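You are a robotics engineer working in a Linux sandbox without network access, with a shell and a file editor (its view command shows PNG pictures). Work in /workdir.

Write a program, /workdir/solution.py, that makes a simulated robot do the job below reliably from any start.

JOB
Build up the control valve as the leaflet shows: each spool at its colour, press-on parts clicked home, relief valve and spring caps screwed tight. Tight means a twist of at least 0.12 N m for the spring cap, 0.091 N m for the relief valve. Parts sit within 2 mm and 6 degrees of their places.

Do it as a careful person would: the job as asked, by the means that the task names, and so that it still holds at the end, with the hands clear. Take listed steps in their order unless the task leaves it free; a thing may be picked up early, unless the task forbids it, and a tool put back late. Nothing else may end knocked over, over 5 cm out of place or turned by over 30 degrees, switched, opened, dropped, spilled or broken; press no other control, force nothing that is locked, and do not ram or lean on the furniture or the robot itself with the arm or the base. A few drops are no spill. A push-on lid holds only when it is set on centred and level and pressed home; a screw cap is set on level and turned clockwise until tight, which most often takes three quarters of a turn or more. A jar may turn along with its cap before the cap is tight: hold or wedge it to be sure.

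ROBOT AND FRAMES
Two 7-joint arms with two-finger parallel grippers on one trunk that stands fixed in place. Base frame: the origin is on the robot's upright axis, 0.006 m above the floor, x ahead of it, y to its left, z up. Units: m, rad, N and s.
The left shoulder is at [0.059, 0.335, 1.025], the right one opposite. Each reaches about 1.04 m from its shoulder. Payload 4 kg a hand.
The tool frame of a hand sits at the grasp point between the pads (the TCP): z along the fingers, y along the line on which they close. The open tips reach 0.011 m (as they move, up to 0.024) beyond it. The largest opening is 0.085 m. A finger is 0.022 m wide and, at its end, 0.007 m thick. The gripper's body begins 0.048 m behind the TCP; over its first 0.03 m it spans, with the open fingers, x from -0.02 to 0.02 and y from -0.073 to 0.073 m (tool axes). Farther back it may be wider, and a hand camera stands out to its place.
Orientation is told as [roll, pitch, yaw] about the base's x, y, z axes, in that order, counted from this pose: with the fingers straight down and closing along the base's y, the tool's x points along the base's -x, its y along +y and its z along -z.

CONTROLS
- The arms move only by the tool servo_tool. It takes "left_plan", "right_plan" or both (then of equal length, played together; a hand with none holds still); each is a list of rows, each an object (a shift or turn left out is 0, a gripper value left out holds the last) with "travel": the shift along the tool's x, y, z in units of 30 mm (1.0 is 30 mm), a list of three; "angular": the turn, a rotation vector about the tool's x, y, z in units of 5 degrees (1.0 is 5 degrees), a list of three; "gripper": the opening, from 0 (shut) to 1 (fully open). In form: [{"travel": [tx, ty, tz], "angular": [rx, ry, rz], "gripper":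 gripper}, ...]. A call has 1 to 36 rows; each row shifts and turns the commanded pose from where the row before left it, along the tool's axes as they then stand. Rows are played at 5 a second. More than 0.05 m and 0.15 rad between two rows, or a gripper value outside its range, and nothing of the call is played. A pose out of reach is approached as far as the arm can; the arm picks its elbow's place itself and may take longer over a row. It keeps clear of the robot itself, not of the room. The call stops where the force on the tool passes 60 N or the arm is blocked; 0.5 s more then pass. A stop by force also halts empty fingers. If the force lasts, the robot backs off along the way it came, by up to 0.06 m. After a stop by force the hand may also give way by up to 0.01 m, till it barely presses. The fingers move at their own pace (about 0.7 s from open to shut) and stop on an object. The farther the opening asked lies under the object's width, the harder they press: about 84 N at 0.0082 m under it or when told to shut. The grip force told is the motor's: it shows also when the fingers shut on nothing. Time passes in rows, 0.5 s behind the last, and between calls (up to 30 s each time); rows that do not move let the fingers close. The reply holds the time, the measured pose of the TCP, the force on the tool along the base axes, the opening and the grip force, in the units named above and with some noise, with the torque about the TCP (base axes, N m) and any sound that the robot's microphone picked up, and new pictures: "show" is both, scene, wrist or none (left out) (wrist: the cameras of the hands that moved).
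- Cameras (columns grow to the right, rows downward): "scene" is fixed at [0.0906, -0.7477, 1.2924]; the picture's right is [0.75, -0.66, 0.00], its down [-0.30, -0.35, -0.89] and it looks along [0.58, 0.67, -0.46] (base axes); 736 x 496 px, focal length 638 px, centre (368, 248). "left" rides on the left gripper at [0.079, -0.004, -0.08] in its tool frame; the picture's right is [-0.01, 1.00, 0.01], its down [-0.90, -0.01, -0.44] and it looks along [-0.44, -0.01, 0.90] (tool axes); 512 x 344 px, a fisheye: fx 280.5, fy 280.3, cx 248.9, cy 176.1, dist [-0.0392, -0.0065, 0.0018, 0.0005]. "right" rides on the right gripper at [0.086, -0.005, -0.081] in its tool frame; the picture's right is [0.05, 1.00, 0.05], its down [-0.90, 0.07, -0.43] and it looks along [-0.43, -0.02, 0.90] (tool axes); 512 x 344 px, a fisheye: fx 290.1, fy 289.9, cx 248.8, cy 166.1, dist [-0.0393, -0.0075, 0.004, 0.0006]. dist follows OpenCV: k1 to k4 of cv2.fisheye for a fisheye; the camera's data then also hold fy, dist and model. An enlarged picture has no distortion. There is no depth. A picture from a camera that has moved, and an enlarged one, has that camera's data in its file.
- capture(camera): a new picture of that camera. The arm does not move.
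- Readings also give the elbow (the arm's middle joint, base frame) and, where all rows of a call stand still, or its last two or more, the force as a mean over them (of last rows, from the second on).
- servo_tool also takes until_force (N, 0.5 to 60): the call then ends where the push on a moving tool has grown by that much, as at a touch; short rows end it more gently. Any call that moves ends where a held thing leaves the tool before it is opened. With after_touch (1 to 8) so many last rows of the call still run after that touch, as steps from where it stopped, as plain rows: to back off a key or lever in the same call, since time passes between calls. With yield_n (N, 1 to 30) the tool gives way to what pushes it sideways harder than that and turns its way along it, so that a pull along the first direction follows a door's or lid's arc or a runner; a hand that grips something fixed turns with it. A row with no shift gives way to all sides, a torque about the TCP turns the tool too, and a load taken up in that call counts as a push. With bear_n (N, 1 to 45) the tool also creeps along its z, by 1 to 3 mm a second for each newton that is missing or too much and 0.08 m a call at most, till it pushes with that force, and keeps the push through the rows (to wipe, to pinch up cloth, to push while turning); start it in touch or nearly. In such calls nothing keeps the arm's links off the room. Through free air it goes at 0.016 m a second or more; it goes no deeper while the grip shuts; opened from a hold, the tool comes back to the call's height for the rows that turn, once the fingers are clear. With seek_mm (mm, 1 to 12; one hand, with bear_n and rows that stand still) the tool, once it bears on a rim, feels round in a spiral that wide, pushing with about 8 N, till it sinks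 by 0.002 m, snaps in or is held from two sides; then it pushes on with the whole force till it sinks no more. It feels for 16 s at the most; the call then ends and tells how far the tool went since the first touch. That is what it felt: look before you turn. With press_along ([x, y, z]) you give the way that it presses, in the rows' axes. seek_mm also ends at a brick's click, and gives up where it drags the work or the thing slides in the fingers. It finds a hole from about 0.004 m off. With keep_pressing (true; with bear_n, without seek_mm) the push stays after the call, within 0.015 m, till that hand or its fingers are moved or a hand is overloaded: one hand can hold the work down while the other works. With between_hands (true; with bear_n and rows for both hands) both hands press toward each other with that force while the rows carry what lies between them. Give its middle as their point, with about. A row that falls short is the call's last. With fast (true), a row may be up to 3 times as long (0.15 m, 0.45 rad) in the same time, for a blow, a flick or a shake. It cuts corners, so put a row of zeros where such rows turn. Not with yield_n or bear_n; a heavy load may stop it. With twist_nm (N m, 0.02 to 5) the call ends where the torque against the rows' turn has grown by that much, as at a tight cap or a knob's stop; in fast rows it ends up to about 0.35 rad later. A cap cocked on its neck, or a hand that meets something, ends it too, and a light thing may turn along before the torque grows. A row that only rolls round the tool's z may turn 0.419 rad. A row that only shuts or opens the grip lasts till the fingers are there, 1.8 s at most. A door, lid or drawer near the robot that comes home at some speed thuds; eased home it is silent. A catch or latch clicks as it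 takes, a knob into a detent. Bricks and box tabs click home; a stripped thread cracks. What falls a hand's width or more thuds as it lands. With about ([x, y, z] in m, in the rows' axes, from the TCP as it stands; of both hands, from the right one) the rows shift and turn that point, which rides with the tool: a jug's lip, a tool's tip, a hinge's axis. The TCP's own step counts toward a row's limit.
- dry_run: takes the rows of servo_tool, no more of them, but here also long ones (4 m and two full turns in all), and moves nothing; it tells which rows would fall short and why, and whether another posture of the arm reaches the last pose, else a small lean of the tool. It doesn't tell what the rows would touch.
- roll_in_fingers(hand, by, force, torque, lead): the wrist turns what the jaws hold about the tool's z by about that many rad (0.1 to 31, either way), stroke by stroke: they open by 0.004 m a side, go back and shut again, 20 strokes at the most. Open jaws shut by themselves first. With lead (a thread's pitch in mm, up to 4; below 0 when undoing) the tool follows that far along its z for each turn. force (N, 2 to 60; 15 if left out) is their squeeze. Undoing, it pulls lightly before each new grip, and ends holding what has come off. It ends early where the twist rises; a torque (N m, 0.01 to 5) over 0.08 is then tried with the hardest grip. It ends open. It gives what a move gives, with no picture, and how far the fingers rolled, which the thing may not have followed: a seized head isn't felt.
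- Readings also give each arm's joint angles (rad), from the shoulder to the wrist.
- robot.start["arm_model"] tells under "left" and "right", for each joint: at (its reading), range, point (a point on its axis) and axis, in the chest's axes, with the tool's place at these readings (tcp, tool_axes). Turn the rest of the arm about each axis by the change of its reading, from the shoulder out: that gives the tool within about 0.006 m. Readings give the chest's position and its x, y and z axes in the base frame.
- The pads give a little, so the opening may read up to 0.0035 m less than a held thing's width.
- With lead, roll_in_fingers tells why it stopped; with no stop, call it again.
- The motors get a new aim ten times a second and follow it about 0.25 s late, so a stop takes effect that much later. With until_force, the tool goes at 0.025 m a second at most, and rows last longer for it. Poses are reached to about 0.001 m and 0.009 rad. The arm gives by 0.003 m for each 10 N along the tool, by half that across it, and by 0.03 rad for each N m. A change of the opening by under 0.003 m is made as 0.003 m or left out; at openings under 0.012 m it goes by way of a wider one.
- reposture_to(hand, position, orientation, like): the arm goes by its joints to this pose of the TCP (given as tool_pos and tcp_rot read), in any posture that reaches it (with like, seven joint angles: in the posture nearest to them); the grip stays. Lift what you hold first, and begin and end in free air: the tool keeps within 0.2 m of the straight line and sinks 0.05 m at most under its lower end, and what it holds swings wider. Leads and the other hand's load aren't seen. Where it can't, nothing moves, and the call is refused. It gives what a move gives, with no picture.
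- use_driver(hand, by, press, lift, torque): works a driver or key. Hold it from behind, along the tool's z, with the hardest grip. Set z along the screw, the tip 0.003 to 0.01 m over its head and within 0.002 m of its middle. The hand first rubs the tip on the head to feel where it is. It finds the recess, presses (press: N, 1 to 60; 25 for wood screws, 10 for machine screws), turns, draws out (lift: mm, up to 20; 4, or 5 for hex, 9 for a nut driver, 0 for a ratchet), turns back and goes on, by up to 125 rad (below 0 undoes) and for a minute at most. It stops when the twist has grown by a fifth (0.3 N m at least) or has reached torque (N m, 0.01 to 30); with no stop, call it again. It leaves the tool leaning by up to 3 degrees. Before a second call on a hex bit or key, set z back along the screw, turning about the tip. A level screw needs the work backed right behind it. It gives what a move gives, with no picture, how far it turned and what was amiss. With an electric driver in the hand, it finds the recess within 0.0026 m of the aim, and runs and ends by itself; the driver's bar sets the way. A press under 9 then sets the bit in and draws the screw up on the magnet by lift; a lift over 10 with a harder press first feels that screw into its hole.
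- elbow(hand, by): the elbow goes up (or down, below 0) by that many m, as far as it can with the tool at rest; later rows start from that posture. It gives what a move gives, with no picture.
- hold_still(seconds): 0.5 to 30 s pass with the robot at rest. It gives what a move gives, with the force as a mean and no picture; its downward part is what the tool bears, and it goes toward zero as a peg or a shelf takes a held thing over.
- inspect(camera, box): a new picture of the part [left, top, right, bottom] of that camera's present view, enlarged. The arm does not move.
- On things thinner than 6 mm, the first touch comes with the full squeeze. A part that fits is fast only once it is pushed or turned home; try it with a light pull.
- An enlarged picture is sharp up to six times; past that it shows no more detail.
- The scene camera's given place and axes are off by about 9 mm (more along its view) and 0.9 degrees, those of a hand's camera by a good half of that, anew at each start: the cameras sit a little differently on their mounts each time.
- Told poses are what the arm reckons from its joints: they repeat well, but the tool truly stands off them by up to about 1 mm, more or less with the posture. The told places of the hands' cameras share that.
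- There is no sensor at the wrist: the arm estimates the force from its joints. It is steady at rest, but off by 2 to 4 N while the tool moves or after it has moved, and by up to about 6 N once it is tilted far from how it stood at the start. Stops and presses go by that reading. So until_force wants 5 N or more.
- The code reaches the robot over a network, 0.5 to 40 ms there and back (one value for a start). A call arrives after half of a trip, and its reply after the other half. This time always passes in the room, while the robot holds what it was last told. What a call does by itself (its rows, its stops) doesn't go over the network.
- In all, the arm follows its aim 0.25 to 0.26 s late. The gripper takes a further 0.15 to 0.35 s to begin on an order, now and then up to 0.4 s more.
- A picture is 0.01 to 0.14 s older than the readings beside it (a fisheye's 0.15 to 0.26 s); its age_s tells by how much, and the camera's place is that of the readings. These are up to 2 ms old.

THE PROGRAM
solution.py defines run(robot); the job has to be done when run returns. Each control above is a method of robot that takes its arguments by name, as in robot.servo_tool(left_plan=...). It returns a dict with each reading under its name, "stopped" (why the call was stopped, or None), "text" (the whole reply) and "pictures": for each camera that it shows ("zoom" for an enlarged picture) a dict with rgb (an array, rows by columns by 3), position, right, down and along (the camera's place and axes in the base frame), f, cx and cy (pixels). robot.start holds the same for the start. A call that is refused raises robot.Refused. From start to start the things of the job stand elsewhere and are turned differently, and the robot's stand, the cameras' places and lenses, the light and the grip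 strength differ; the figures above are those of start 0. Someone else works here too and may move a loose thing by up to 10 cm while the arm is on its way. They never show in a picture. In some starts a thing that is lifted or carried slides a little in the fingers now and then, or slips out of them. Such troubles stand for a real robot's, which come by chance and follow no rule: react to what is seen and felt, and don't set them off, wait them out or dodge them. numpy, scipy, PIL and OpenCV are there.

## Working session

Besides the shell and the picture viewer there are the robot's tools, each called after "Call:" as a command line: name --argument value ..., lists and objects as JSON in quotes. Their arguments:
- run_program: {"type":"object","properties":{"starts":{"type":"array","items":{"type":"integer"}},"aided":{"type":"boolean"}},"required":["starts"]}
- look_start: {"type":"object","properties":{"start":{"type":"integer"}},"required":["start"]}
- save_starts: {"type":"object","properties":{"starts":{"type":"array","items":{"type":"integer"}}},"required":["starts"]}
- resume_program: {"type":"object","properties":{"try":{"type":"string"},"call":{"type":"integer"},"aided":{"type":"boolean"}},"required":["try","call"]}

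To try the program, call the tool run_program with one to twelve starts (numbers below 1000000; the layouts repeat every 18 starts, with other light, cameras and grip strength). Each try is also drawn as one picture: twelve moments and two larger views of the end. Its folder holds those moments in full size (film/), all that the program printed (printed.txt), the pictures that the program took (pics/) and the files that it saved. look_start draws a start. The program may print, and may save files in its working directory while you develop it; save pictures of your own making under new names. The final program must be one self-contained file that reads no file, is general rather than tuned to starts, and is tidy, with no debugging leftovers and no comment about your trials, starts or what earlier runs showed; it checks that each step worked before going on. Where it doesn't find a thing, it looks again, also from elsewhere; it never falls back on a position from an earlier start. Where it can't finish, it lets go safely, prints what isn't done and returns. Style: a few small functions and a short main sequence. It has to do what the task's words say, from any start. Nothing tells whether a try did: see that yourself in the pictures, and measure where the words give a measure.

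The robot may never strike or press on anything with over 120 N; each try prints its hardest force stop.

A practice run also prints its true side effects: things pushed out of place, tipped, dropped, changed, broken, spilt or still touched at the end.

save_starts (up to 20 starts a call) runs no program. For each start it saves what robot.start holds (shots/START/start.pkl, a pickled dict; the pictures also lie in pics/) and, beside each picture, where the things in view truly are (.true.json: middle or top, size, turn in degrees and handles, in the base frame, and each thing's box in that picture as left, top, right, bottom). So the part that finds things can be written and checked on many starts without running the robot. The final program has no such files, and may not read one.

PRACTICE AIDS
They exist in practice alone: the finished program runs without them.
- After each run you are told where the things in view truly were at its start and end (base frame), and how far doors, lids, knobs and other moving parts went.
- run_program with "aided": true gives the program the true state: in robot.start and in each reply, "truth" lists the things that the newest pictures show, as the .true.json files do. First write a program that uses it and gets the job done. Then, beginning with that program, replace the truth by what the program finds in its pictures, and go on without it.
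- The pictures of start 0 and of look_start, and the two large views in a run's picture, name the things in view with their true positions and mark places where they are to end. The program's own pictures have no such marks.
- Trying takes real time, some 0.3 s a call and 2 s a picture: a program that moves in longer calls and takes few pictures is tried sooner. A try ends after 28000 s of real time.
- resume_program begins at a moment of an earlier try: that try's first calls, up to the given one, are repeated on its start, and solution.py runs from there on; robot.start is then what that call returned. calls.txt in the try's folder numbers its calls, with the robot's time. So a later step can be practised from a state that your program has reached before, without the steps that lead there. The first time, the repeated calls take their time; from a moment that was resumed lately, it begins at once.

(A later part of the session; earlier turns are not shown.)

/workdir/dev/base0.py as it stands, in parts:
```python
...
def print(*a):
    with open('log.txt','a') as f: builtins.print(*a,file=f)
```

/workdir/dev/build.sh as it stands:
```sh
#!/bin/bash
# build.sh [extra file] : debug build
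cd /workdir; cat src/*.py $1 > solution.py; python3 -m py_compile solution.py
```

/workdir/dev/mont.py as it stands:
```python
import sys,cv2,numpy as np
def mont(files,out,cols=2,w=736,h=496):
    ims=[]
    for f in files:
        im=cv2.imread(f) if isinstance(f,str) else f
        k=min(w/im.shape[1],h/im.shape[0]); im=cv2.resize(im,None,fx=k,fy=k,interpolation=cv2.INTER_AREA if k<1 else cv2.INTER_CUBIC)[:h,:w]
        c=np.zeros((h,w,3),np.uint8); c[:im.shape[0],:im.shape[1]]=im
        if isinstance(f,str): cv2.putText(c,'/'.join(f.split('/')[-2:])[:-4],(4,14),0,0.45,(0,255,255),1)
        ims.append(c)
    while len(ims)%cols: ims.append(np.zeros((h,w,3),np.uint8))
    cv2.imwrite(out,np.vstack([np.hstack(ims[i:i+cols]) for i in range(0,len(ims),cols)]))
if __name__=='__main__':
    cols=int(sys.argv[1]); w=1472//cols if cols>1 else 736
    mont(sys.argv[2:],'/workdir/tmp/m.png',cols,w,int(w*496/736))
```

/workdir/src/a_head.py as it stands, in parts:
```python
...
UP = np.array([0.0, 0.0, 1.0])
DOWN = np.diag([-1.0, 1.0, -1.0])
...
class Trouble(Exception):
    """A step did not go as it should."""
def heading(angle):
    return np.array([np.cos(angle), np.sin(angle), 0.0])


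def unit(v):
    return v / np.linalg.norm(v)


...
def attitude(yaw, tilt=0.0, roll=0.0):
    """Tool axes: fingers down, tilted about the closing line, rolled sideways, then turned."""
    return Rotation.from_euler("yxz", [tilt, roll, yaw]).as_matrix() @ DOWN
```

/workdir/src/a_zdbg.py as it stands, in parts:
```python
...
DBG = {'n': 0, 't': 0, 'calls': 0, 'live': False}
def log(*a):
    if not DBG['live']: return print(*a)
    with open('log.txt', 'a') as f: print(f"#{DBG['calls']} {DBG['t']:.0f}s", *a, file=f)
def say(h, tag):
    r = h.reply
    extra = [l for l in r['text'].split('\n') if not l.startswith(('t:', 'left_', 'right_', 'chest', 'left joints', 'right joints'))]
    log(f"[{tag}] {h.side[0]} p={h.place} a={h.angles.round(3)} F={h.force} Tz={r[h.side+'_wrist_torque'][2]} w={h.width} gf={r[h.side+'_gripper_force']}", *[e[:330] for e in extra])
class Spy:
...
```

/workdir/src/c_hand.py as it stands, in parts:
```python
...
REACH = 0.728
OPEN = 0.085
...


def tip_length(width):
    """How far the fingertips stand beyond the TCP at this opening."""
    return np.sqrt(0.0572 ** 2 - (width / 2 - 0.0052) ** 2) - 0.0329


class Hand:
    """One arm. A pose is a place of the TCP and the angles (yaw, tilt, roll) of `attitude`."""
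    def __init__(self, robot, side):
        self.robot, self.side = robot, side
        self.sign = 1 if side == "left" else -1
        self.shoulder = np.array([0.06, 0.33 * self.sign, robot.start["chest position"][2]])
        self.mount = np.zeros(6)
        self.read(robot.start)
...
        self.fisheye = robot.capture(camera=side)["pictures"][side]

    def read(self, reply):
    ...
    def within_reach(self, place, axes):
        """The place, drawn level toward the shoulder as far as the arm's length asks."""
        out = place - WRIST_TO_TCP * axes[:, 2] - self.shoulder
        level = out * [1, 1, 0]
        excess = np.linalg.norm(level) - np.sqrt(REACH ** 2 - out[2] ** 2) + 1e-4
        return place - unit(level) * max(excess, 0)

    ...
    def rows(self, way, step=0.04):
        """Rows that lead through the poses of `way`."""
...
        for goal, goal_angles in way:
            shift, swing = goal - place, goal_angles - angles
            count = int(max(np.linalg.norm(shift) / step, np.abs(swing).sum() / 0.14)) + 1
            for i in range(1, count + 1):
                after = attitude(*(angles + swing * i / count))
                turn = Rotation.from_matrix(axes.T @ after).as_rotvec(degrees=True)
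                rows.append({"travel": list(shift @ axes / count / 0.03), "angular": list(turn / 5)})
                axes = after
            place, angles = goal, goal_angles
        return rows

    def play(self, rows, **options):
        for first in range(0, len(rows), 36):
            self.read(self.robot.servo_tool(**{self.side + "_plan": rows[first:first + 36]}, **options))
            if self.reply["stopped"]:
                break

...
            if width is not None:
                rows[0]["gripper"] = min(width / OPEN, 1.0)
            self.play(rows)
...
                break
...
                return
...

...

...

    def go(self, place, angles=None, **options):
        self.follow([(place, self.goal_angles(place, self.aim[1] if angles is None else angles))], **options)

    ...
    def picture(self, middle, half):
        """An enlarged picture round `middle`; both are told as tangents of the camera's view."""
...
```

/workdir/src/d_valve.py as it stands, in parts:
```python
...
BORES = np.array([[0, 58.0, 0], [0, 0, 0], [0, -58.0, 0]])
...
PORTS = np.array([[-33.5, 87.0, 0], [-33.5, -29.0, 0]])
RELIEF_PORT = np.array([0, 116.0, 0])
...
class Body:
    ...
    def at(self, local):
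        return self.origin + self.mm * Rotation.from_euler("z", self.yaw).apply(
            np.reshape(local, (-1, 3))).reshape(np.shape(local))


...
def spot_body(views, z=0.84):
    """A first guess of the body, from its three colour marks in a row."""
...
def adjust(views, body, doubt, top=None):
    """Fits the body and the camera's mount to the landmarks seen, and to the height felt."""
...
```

```bash
cd /workdir && d=$(ls -d runs/* | tail -1); cat $d/log.txt | cut -c1-250
```

```text
#5 12s [a] r p=[0.5523 0.004  0.9616] a=[ 4.681 -0.009 -0.004] F=[ 1.7 -0.4 -0.1] Tz=0.28 w=0.0 gf=27.4
#6 12s [x+0.3] r p=[0.5515 0.0046 0.9613] a=[ 4.682 -0.005 -0.002] F=[ 2.  -0.4 -0.7] Tz=0.21 w=0.0 gf=26.9
#7 13s [x+0.3] r p=[0.5515 0.0045 0.9614] a=[ 4.682 -0.005 -0.002] F=[ 1.9 -0.4 -0.7] Tz=0.22 w=0.0 gf=26.4
#8 14s [x+0.3] r p=[0.5515 0.0045 0.9613] a=[ 4.682 -0.005 -0.002] F=[ 1.8 -0.2 -0.5] Tz=0.2 w=0.0 gf=26.9
#9 15s [x+0.3] r p=[0.5514 0.0057 0.9616] a=[ 4.682 -0.005 -0.002] F=[ 2.  -0.1 -0.9] Tz=0.17 w=0.0 gf=26.7
#10 15s [z+0.3] r p=[0.5515 0.0057 0.9614] a=[ 4.682 -0.005 -0.002] F=[ 2.1 -0.2 -0.8] Tz=0.17 w=0.0 gf=27.0
#11 16s [z+0.3] r p=[0.5515 0.0057 0.9615] a=[ 4.682 -0.005 -0.002] F=[ 2.1 -0.2 -0.8] Tz=0.17 w=0.0 gf=27.1
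#12 17s [z+0.3] r p=[0.5514 0.0054 0.9606] a=[ 4.682 -0.005 -0.002] F=[ 1.8  0.4 -0.7] Tz=0.17 w=0.0 gf=26.5
#13 17s [z+0.3] r p=[0.5514 0.0053 0.9606] a=[ 4.682 -0.005 -0.002] F=[ 2.1  0.3 -0.6] Tz=0.17 w=0.0 gf=26.6
#14 18s [down60] r p=[0.5515 0.0053 0.9009] a=[ 4.682 -0.005 -0.002] F=[1.4 0.1 0.7] Tz=0.2 w=0.0 gf=26.2
#15 19s [up60] r p=[0.5519 0.0047 0.9603] a=[ 4.682 -0.003 -0.002] F=[ 0.3  0.6 -2.3] Tz=0.28 w=0.0 gf=26.7
#16 20s [down60] r p=[0.5516 0.0049 0.9008] a=[ 4.682 -0.005 -0.002] F=[0.5 0.6 1.3] Tz=0.15 w=0.0 gf=26.7
#17 21s [up60] r p=[0.5522 0.0053 0.9604] a=[ 4.682 -0.003 -0.002] F=[ 0.1  1.  -2.5] Tz=0.09 w=0.0 gf=27.1
#18 22s [down60] r p=[0.5515 0.0046 0.8996] a=[ 4.682 -0.005 -0.002] F=[0.3 0.  0.4] Tz=0.18 w=0.0 gf=27.1
#19 23s [up60] r p=[0.5517 0.0052 0.9609] a=[ 4.682 -0.003  0.   ] F=[ 2.1  1.8 -1. ] Tz=0.4 w=0.0 gf=26.9
#20 24s [above] r p=[0.5511 0.004  0.88  ] a=[ 4.682 -0.005 -0.002] F=[ 0.2  1.  -0.1] Tz=0.25 w=0.0 gf=26.2
#21 26s [touch] r p=[0.5513 0.0033 0.8701] a=[ 4.682 -0.005 -0.002] F=[-0.2 -0.3  1. ] Tz=0.19 w=0.0 gf=26.3 stopped in row 9 (right hand): the force on the tool changed by as much as was asked; the commanded pose now lies on the row's line, as far a
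#22 28s [bear25] r p=[0.5512 0.0033 0.87  ] a=[ 4.683 -0.002  0.004] F=[-6.5 -5.4 24.3] Tz=0.19 w=0.0 gf=26.3
#23 30s [still] r p=[0.5512 0.0033 0.87  ] a=[ 4.683 -0.002  0.004] F=[-6.4 -5.3 24.1] Tz=0.21 w=0.0 gf=26.4
#24 30s [up10] r p=[0.551  0.0031 0.87  ] a=[ 4.682 -0.002  0.   ] F=[-2.6 -2.   9.8] Tz=0.23 w=0.0 gf=26.8
#25 31s [up10] r p=[0.551  0.0044 0.8746] a=[ 4.682 -0.002  0.   ] F=[ 0.6  1.6 -0.6] Tz=0.18 w=0.0 gf=26.7
#26 32s [up10] r p=[0.5513 0.0036 0.8829] a=[ 4.682 -0.003 -0.004] F=[-0.1  1.2 -0.4] Tz=0.18 w=0.0 gf=26.8
#27 34s [bear10] r p=[0.5515 0.004  0.8701] a=[ 4.683 -0.002  0.002] F=[-0.6 -0.1 10.4] Tz=0.21 w=0.0 gf=27.1
#28 35s [up10] r p=[0.5516 0.0038 0.8733] a=[ 4.683 -0.002  0.002] F=[ 0.9  1.5 -0.4] Tz=0.2 w=0.0 gf=26.4
#29 36s [up10] r p=[0.5513 0.0034 0.8839] a=[ 4.683 -0.002  0.002] F=[ 0.3  0.5 -1.5] Tz=0.17 w=0.0 gf=27.0
```

```bash
cd /workdir && ls src dev && python3 - <<'EOF'
import re
s=open('src/c_hand.py').read()
s=s.replace('''        self.read(robot.start)
        self.fisheye''','''        self.read(robot.start)
        self.aim = self.place, self.angles
        self.fisheye''')
s=s.replace('''        place, angles, axes, rows = self.place, self.angles, self.axes, []
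''','''        place, angles = self.aim
        axes, rows = attitude(*angles), []
''')
old=s[s.index('    def play('):s.index('    def go(')]
new='''    def play(self, rows, **options):
        for first in range(0, len(rows), 36):
            self.read(self.robot.servo_tool(**{self.side + "_plan": rows[first:first + 36]}, **options))
            if self.reply["stopped"]:
                break

    def follow(self, way, step=0.04, width=None, settle=False):
        """Moves through free air. Rows count from the arm's aim, which is kept track of here."""
        for _ in range(3):
            rows = self.rows(way, step) + [{}] * (3 * settle)
            if width is not None:
                rows[0]["gripper"] = min(width / OPEN, 1.0)
            self.play(rows)
            place, angles = way[-1]
            miss = np.linalg.norm(self.place - place) + 0.1 * np.linalg.norm(self.angles - angles)
            trust = 0.2 if miss < 0.0028 else 1.0
            self.aim = place + trust * (self.place - place), angles + trust * (self.angles - angles)
            if self.reply["stopped"] or miss > 0.0028 or 'sound' in self.reply['text']: say(self, f'follow miss {miss*1000:.1f}')  #DBG
            if self.reply["stopped"] or miss > 0.04:
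                break
            if miss < (0.0028 if settle else 0.01):
                return
            way = way[-1:]
        raise Trouble(f"the {self.side} arm was stopped on its way")

    def touch(self, shift, force=6.0):
        """Moves by `shift` or until it touches; tells whether it touched."""
        place, angles = self.aim
        self.play(self.rows([(place + shift, angles)], max(0.002, np.linalg.norm(shift) / 35)), until_force=force)
        self.aim = place + unit(shift) * ((self.place - place) @ unit(shift)), angles
        say(self, 'touch')  #DBG
        return bool(self.reply["stopped"])

    def press(self, force, seek=None, rows=8):
        """Pushes straight down, feeling round for a way in if `seek` (mm) is given."""
        options = {"seek_mm": seek} if seek else {}
        self.play([{}] * rows, bear_n=force, press_along=list(-UP @ attitude(*self.aim[1])), **options)
        self.aim = self.place - UP * GIVE * max(self.force[2], 0), self.aim[1]
        say(self, f'press {force} {seek}')  #DBG

'''
s=s.replace(old,new).replace("OPEN = 0.085\n","OPEN = 0.085\nGIVE = 0.0006\n").replace("self.angles if angles is None","self.aim[1] if angles is None")
open('src/c_hand.py','w').write(s)
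EOF
cat > tmp/e1.py <<'EOF'
def run(robot):
    robot=Spy(robot)
    hands=[Hand(robot,s) for s in ('right','left')]
    def park(h): h.go(h.shoulder+[0.3,0.27*h.sign,0.03],(h.sign*1.6,0,0))
    for h in hands:
        h.read(robot.reposture_to(hand=h.side,position=list(h.shoulder+[0.3,0.27*h.sign,0.03]),orientation=[0,0,1.6*h.sign],like=[-0.73,0.15,0,1.6,0,1.4,2.27])); h.aim=h.place,h.angles
    views=[]
    for h in hands:
        for x,y,yaw in ((0.56,0.42,0.7),(0.56,0.06,0.05),(0.62,0.08,3.1),(0.65,0.42,3.1)):
            h.go(h.within_reach(np.array([x,h.sign*y,1.05]),DOWN),(h.sign*yaw,0,0),settle=True)
            views.append(h.picture((0,-0.62),0.8))
        park(h)
    guess=spot_body(views); log(guess)
    out={}
    for h in hands:
        vs=[]; target=guess.at([-20,29,0]); d=target-h.shoulder; az=np.arctan2(d[1],d[0])
        for spin,height in ((2.2,0.08),(1.1,0.2),(0,0.08),(-1.1,0.2),(-2.2,0.12)):
            yaw=az+np.pi-h.sign*spin
            h.go(h.within_reach(target+0.04*heading(yaw)+height*UP,DOWN),(yaw,0,0),settle=True)
            vs.append(h.picture((0,-0.42),0.62))
        body=guess
        for doubt in (15,6,3): body,h.mount=adjust(vs,body,doubt)
        spot=min((body.at([-30,29,0]),body.at([-28,126,0])),key=lambda p:np.linalg.norm(p-h.shoulder))
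        h.go(h.within_reach(spot+0.09*UP,DOWN),(body.yaw+h.sign*np.pi/2,0,0),width=0)
        h.go(spot+0.045*UP,settle=True)
        h.touch(-0.035*UP)
        top=h.place[2]-tip_length(0)
        h.go(h.within_reach(spot+0.12*UP,DOWN),width=0.085)
        body,h.mount=adjust(vs,body,3,top)
        out[h.side]=(body.origin,body.yaw,body.mm,h.mount)
        for P in (body.at(BORES[1 if h.sign<0 else 0]),body.at(RELIEF_PORT if h.sign>0 else PORTS[1])):
            h.go(h.within_reach(P+0.085*UP,DOWN),settle=True); h.picture((0,0.02),0.16)
        T=[t for t in robot.start['truth'] if np.linalg.norm((t['centre']-h.shoulder)[:2])<0.72 and t['centre'][1]*h.sign>0]
        seen=set()
        for t in T:
            if t['name'] in seen: continue
            seen.add(t['name'])
            P=np.array(t['centre']); d=P-h.shoulder; yaw=np.arctan2(d[1],d[0])+h.sign*0.7
            p=P-0.02*heading(yaw); p[2]=0.93
            h.go(h.within_reach(p,DOWN),(yaw,0,0),settle=True); h.picture((0,-0.05 if P[2]<0.78 else 0.06),0.25 if P[2]>0.78 else 0.15); log(t['name'])
        park(h)
    pickle.dump(out,open('cal.pkl','wb'))
EOF
dev/build.sh tmp/e1.py
```

```text
dev:
base0.py
build.sh
lib.py
mont.py

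src:
a_head.py
a_zdbg.py
b_view.py
c_hand.py
d_valve.py
```

Call:
run_program --starts '[0,4]' --aided true

```text
start 0: the program ran to its end; ended at 146 s after 88 calls; force stops 0; side effects: none; picture: runs/011_start0/film.png
truly, at the start (base frame, m): red-collared spool middle [0.706, 0.294, 0.799], turned -15.0 degrees; centring spring middle [0.739, 0.437, 0.746], turned -70.0 degrees; yellow-collared spool middle [0.713, 0.248, 0.799], turned 125.0 degrees; centring spring middle [0.493, -0.138, 0.746], turned -48.0 degrees; blue-collared spool middle [0.699, 0.339, 0.799], turned -85.0 degrees; centring spring middle [0.465, 0.14, 0.746], turned -126.0 degrees; port plug middle [0.641, 0.121, 0.745], turned 74.0 degrees; port plug middle [0.592, -0.326, 0.745], turned -153.0 degrees; relief valve middle [0.72, 0.202, 0.803], turned 56.0 degrees; tamper cap middle [0.496, -0.232, 0.744], turned 143.0 degrees; spool seal middle [0.579, -0.419, 0.739], turned 175.0 degrees; spool seal middle [0.58, 0.002, 0.739], turned 6.0 degrees; spool seal middle [0.537, 0.305, 0.739], turned -39.0 degrees; spring retainer middle [0.551, 0.088, 0.74], turned -62.0 degrees; spring retainer middle [0.491, 0.001, 0.74], turned 93.0 degrees; spring cap middle [0.749, -0.23, 0.751], turned -41.0 degrees
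truly, at the end (base frame, m): red-collared spool middle [0.706, 0.294, 0.799], turned -15.0 degrees; centring spring middle [0.739, 0.437, 0.746], turned -70.0 degrees; yellow-collared spool middle [0.713, 0.248, 0.799], turned 125.0 degrees; centring spring middle [0.493, -0.138, 0.746], turned -48.0 degrees; blue-collared spool middle [0.699, 0.339, 0.799], turned -85.0 degrees; centring spring middle [0.465, 0.14, 0.746], turned -126.0 degrees; port plug middle [0.641, 0.121, 0.745], turned 74.0 degrees; port plug middle [0.592, -0.326, 0.745], turned -153.0 degrees; relief valve middle [0.72, 0.202, 0.803], turned 56.0 degrees; tamper cap middle [0.496, -0.232, 0.744], turned 143.0 degrees; spool seal middle [0.579, -0.419, 0.739], turned 175.0 degrees; spool seal middle [0.58, 0.002, 0.739], turned 6.0 degrees; spool seal middle [0.537, 0.305, 0.739], turned -39.0 degrees; spring retainer middle [0.551, 0.088, 0.74], turned -62.0 degrees; spring retainer middle [0.491, 0.001, 0.74], turned 93.0 degrees; spring cap middle [0.749, -0.23, 0.751], turned -41.0 degrees

start 4: the program ran to its end; ended at 136 s after 82 calls; force stops 0; side effects: none; picture: runs/011_start4/film.png
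truly, at the start (base frame, m): red-collared spool middle [0.669, 0.227, 0.808], turned 7.0 degrees; centring spring middle [0.562, 0.417, 0.746], turned 116.0 degrees; yellow-collared spool middle [0.673, 0.335, 0.808], turned 116.0 degrees; centring spring middle [0.826, 0.373, 0.746], turned 51.0 degrees; blue-collared spool middle [0.671, 0.281, 0.808], turned -20.0 degrees; centring spring middle [0.586, 0.248, 0.746], turned -47.0 degrees; port plug middle [0.58, -0.187, 0.745], turned -144.0 degrees; port plug middle [0.621, -0.31, 0.745], turned 57.0 degrees; relief valve middle [0.668, 0.173, 0.812], turned -154.0 degrees; tamper cap middle [0.393, -0.281, 0.743], turned 164.0 degrees; spool seal middle [0.553, 0.345, 0.738], turned 17.0 degrees; spool seal middle [0.474, 0.092, 0.738], turned -133.0 degrees; spool seal middle [0.41, -0.086, 0.738], turned -43.0 degrees; spring retainer middle [0.669, -0.025, 0.739], turned 174.0 degrees; spring retainer middle [0.467, -0.035, 0.739], turned 68.0 degrees; spring retainer middle [0.396, -0.322, 0.739], turned -61.0 degrees
truly, at the end (base frame, m): red-collared spool middle [0.669, 0.227, 0.808], turned 7.0 degrees; centring spring middle [0.562, 0.417, 0.746], turned 116.0 degrees; yellow-collared spool middle [0.673, 0.335, 0.808], turned 116.0 degrees; centring spring middle [0.826, 0.373, 0.746], turned 51.0 degrees; blue-collared spool middle [0.671, 0.281, 0.808], turned -20.0 degrees; centring spring middle [0.586, 0.248, 0.746], turned -47.0 degrees; port plug middle [0.621, -0.31, 0.745], turned 57.0 degrees; relief valve middle [0.668, 0.173, 0.812], turned -154.0 degrees; tamper cap middle [0.393, -0.281, 0.743], turned 164.0 degrees; spool seal middle [0.553, 0.345, 0.738], turned 17.0 degrees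; spool seal middle [0.474, 0.092, 0.738], turned -133.0 degrees; spool seal middle [0.41, -0.086, 0.738], turned -43.0 degrees; spring retainer middle [0.669, -0.025, 0.739], turned 174.0 degrees; spring retainer middle [0.467, -0.035, 0.739], turned 68.0 degrees; spring retainer middle [0.396, -0.322, 0.739], turned -61.0 degrees; spring cap middle [0.704, -0.218, 0.752], turned 82.0 degrees
```

```bash
cd /workdir; for d in $(ls -d runs/* | tail -2); do echo $d; cut -c1-150 $d/log.txt | grep -v Body | awk '/adjust/{n++; if(n%4>0&&n%4<3) next} {print}' ; done; python3 -c "
import sys,glob; sys.path.insert(0,'dev')
from mont import mont
f=sorted(glob.glob(sorted(glob.glob('runs/*'))[-2]+'/c0*.png')); print(len(f))
mont((f[13:21]+f[26:])[:16],'tmp/m.png',4,384,384)"
```

```text
runs/011_start0
#29 54s [follow miss 2.9] r p=[ 0.6039 -0.0213  1.0385] a=[ 2.503  0.003 -0.002] F=[ 0.6 -0.5  0. ] Tz=-0.14 w=0.0853 gf=0.0
#33 58s adjust 28 rms 0.58 max 1.68 [ 0.6636 -0.0775  0.8356  0.0731  0.9169] [-3.3636  1.1579  1.2317 -2.0799  6.6535  0.8915]
#36 70s [touch] r p=[ 0.635  -0.0532  0.8545] a=[ 4.782 -0.002 -0.004] F=[-0.2 -1.8  2. ] Tz=0.01 w=0.0 gf=62.1 stopped in row 16 (right hand): the fo
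#37 72s adjust 29 rms 0.7 max 2.66 [ 0.6636 -0.0777  0.8304  0.0743  0.9204] [-3.4729 -1.3789  4.877  -0.0202  5.4577  0.7648]
#43 79s centring spring
#45 81s port plug
#47 83s tamper cap
#49 85s spool seal
#51 88s spring cap
#53 98s [follow miss 3.0] l p=[ 0.6624 -0.0235  0.9177] a=[0.363 0.002 0.005] F=[-1.4  2.1 -0.3] Tz=0.0 w=0.0853 gf=0.0
#63 110s adjust 26 rms 0.58 max 1.32 [ 0.6631 -0.0785  0.835   0.0617  0.9261] [ 2.6728  3.7732  2.7036  4.4017 -8.7136 -5.8248]
#66 121s [touch] l p=[0.6295 0.036  0.8562] a=[ 1.637 -0.002 -0.002] F=[-1.   1.1  2.8] Tz=0.03 w=0.0 gf=66.0 stopped in row 16 (left hand): the force
#67 122s adjust 26 rms 0.59 max 1.31 [ 0.6631 -0.0786  0.8321  0.061   0.9268] [ 2.7104  2.5535  5.1396  4.3978 -8.4698 -6.4081]
#73 128s red-collared spool
#75 130s centring spring
#77 133s yellow-collared spool
#79 134s blue-collared spool
#81 137s port plug
#83 138s relief valve
#85 141s spool seal
#87 143s spring retainer
runs/011_start4
#7 13s [follow miss 3.2] r p=[ 0.5604 -0.0601  1.0474] a=[ 6.234  0.003 -0.005] F=[ 1.8  0.5 -0.7] Tz=0.23 w=0.0852 gf=0.1
#33 58s adjust 24 rms 0.51 max 1.64 [ 0.5804 -0.0308  0.8554 -0.114   1.0803] [-7.1213 -0.1823 -1.87   -4.3145 -3.2752 -0.403 ]
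#36 70s [touch] r p=[0.5521 0.004  0.87  ] a=[ 4.599 -0.002  0.   ] F=[-0.5  1.   0.4] Tz=0.25 w=0.0 gf=26.9 stopped in row 18 (right hand): the force
#37 71s adjust 24 rms 0.52 max 1.59 [ 0.5804 -0.0308  0.8459 -0.1148  1.0813] [-7.1031 -4.4014  6.367  -3.7746 -3.3127 -0.7853]
#43 77s port plug
#45 79s tamper cap
#47 81s spool seal
#49 84s spring retainer
#51 93s [follow miss 3.1] l p=[0.6054 0.0272 0.9173] a=[0.382 0.    0.003] F=[-0.3  1.   0.2] Tz=0.03 w=0.0852 gf=0.0
#61 105s adjust 26 rms 0.71 max 3.08 [ 0.5794 -0.0301  0.8432 -0.1175  1.0835] [1.0075 2.6568 0.3253 2.8861 1.1722 0.3335]
#64 116s [touch] l p=[0.5652 0.1094 0.8696] a=[ 1.456 -0.003  0.001] F=[-0.7  1.2  0.5] Tz=0.02 w=0.0 gf=29.8 stopped in row 13 (left hand): the force
#65 117s adjust 25 rms 0.57 max 1.29 [ 0.5794 -0.0301  0.8455 -0.1171  1.0837] [ 1.0135  3.6874 -1.8517  3.1557  0.926   0.5499]
#71 123s red-collared spool
#73 125s centring spring
#75 127s yellow-collared spool
#77 129s blue-collared spool
#79 130s relief valve
#81 133s spool seal
35
```

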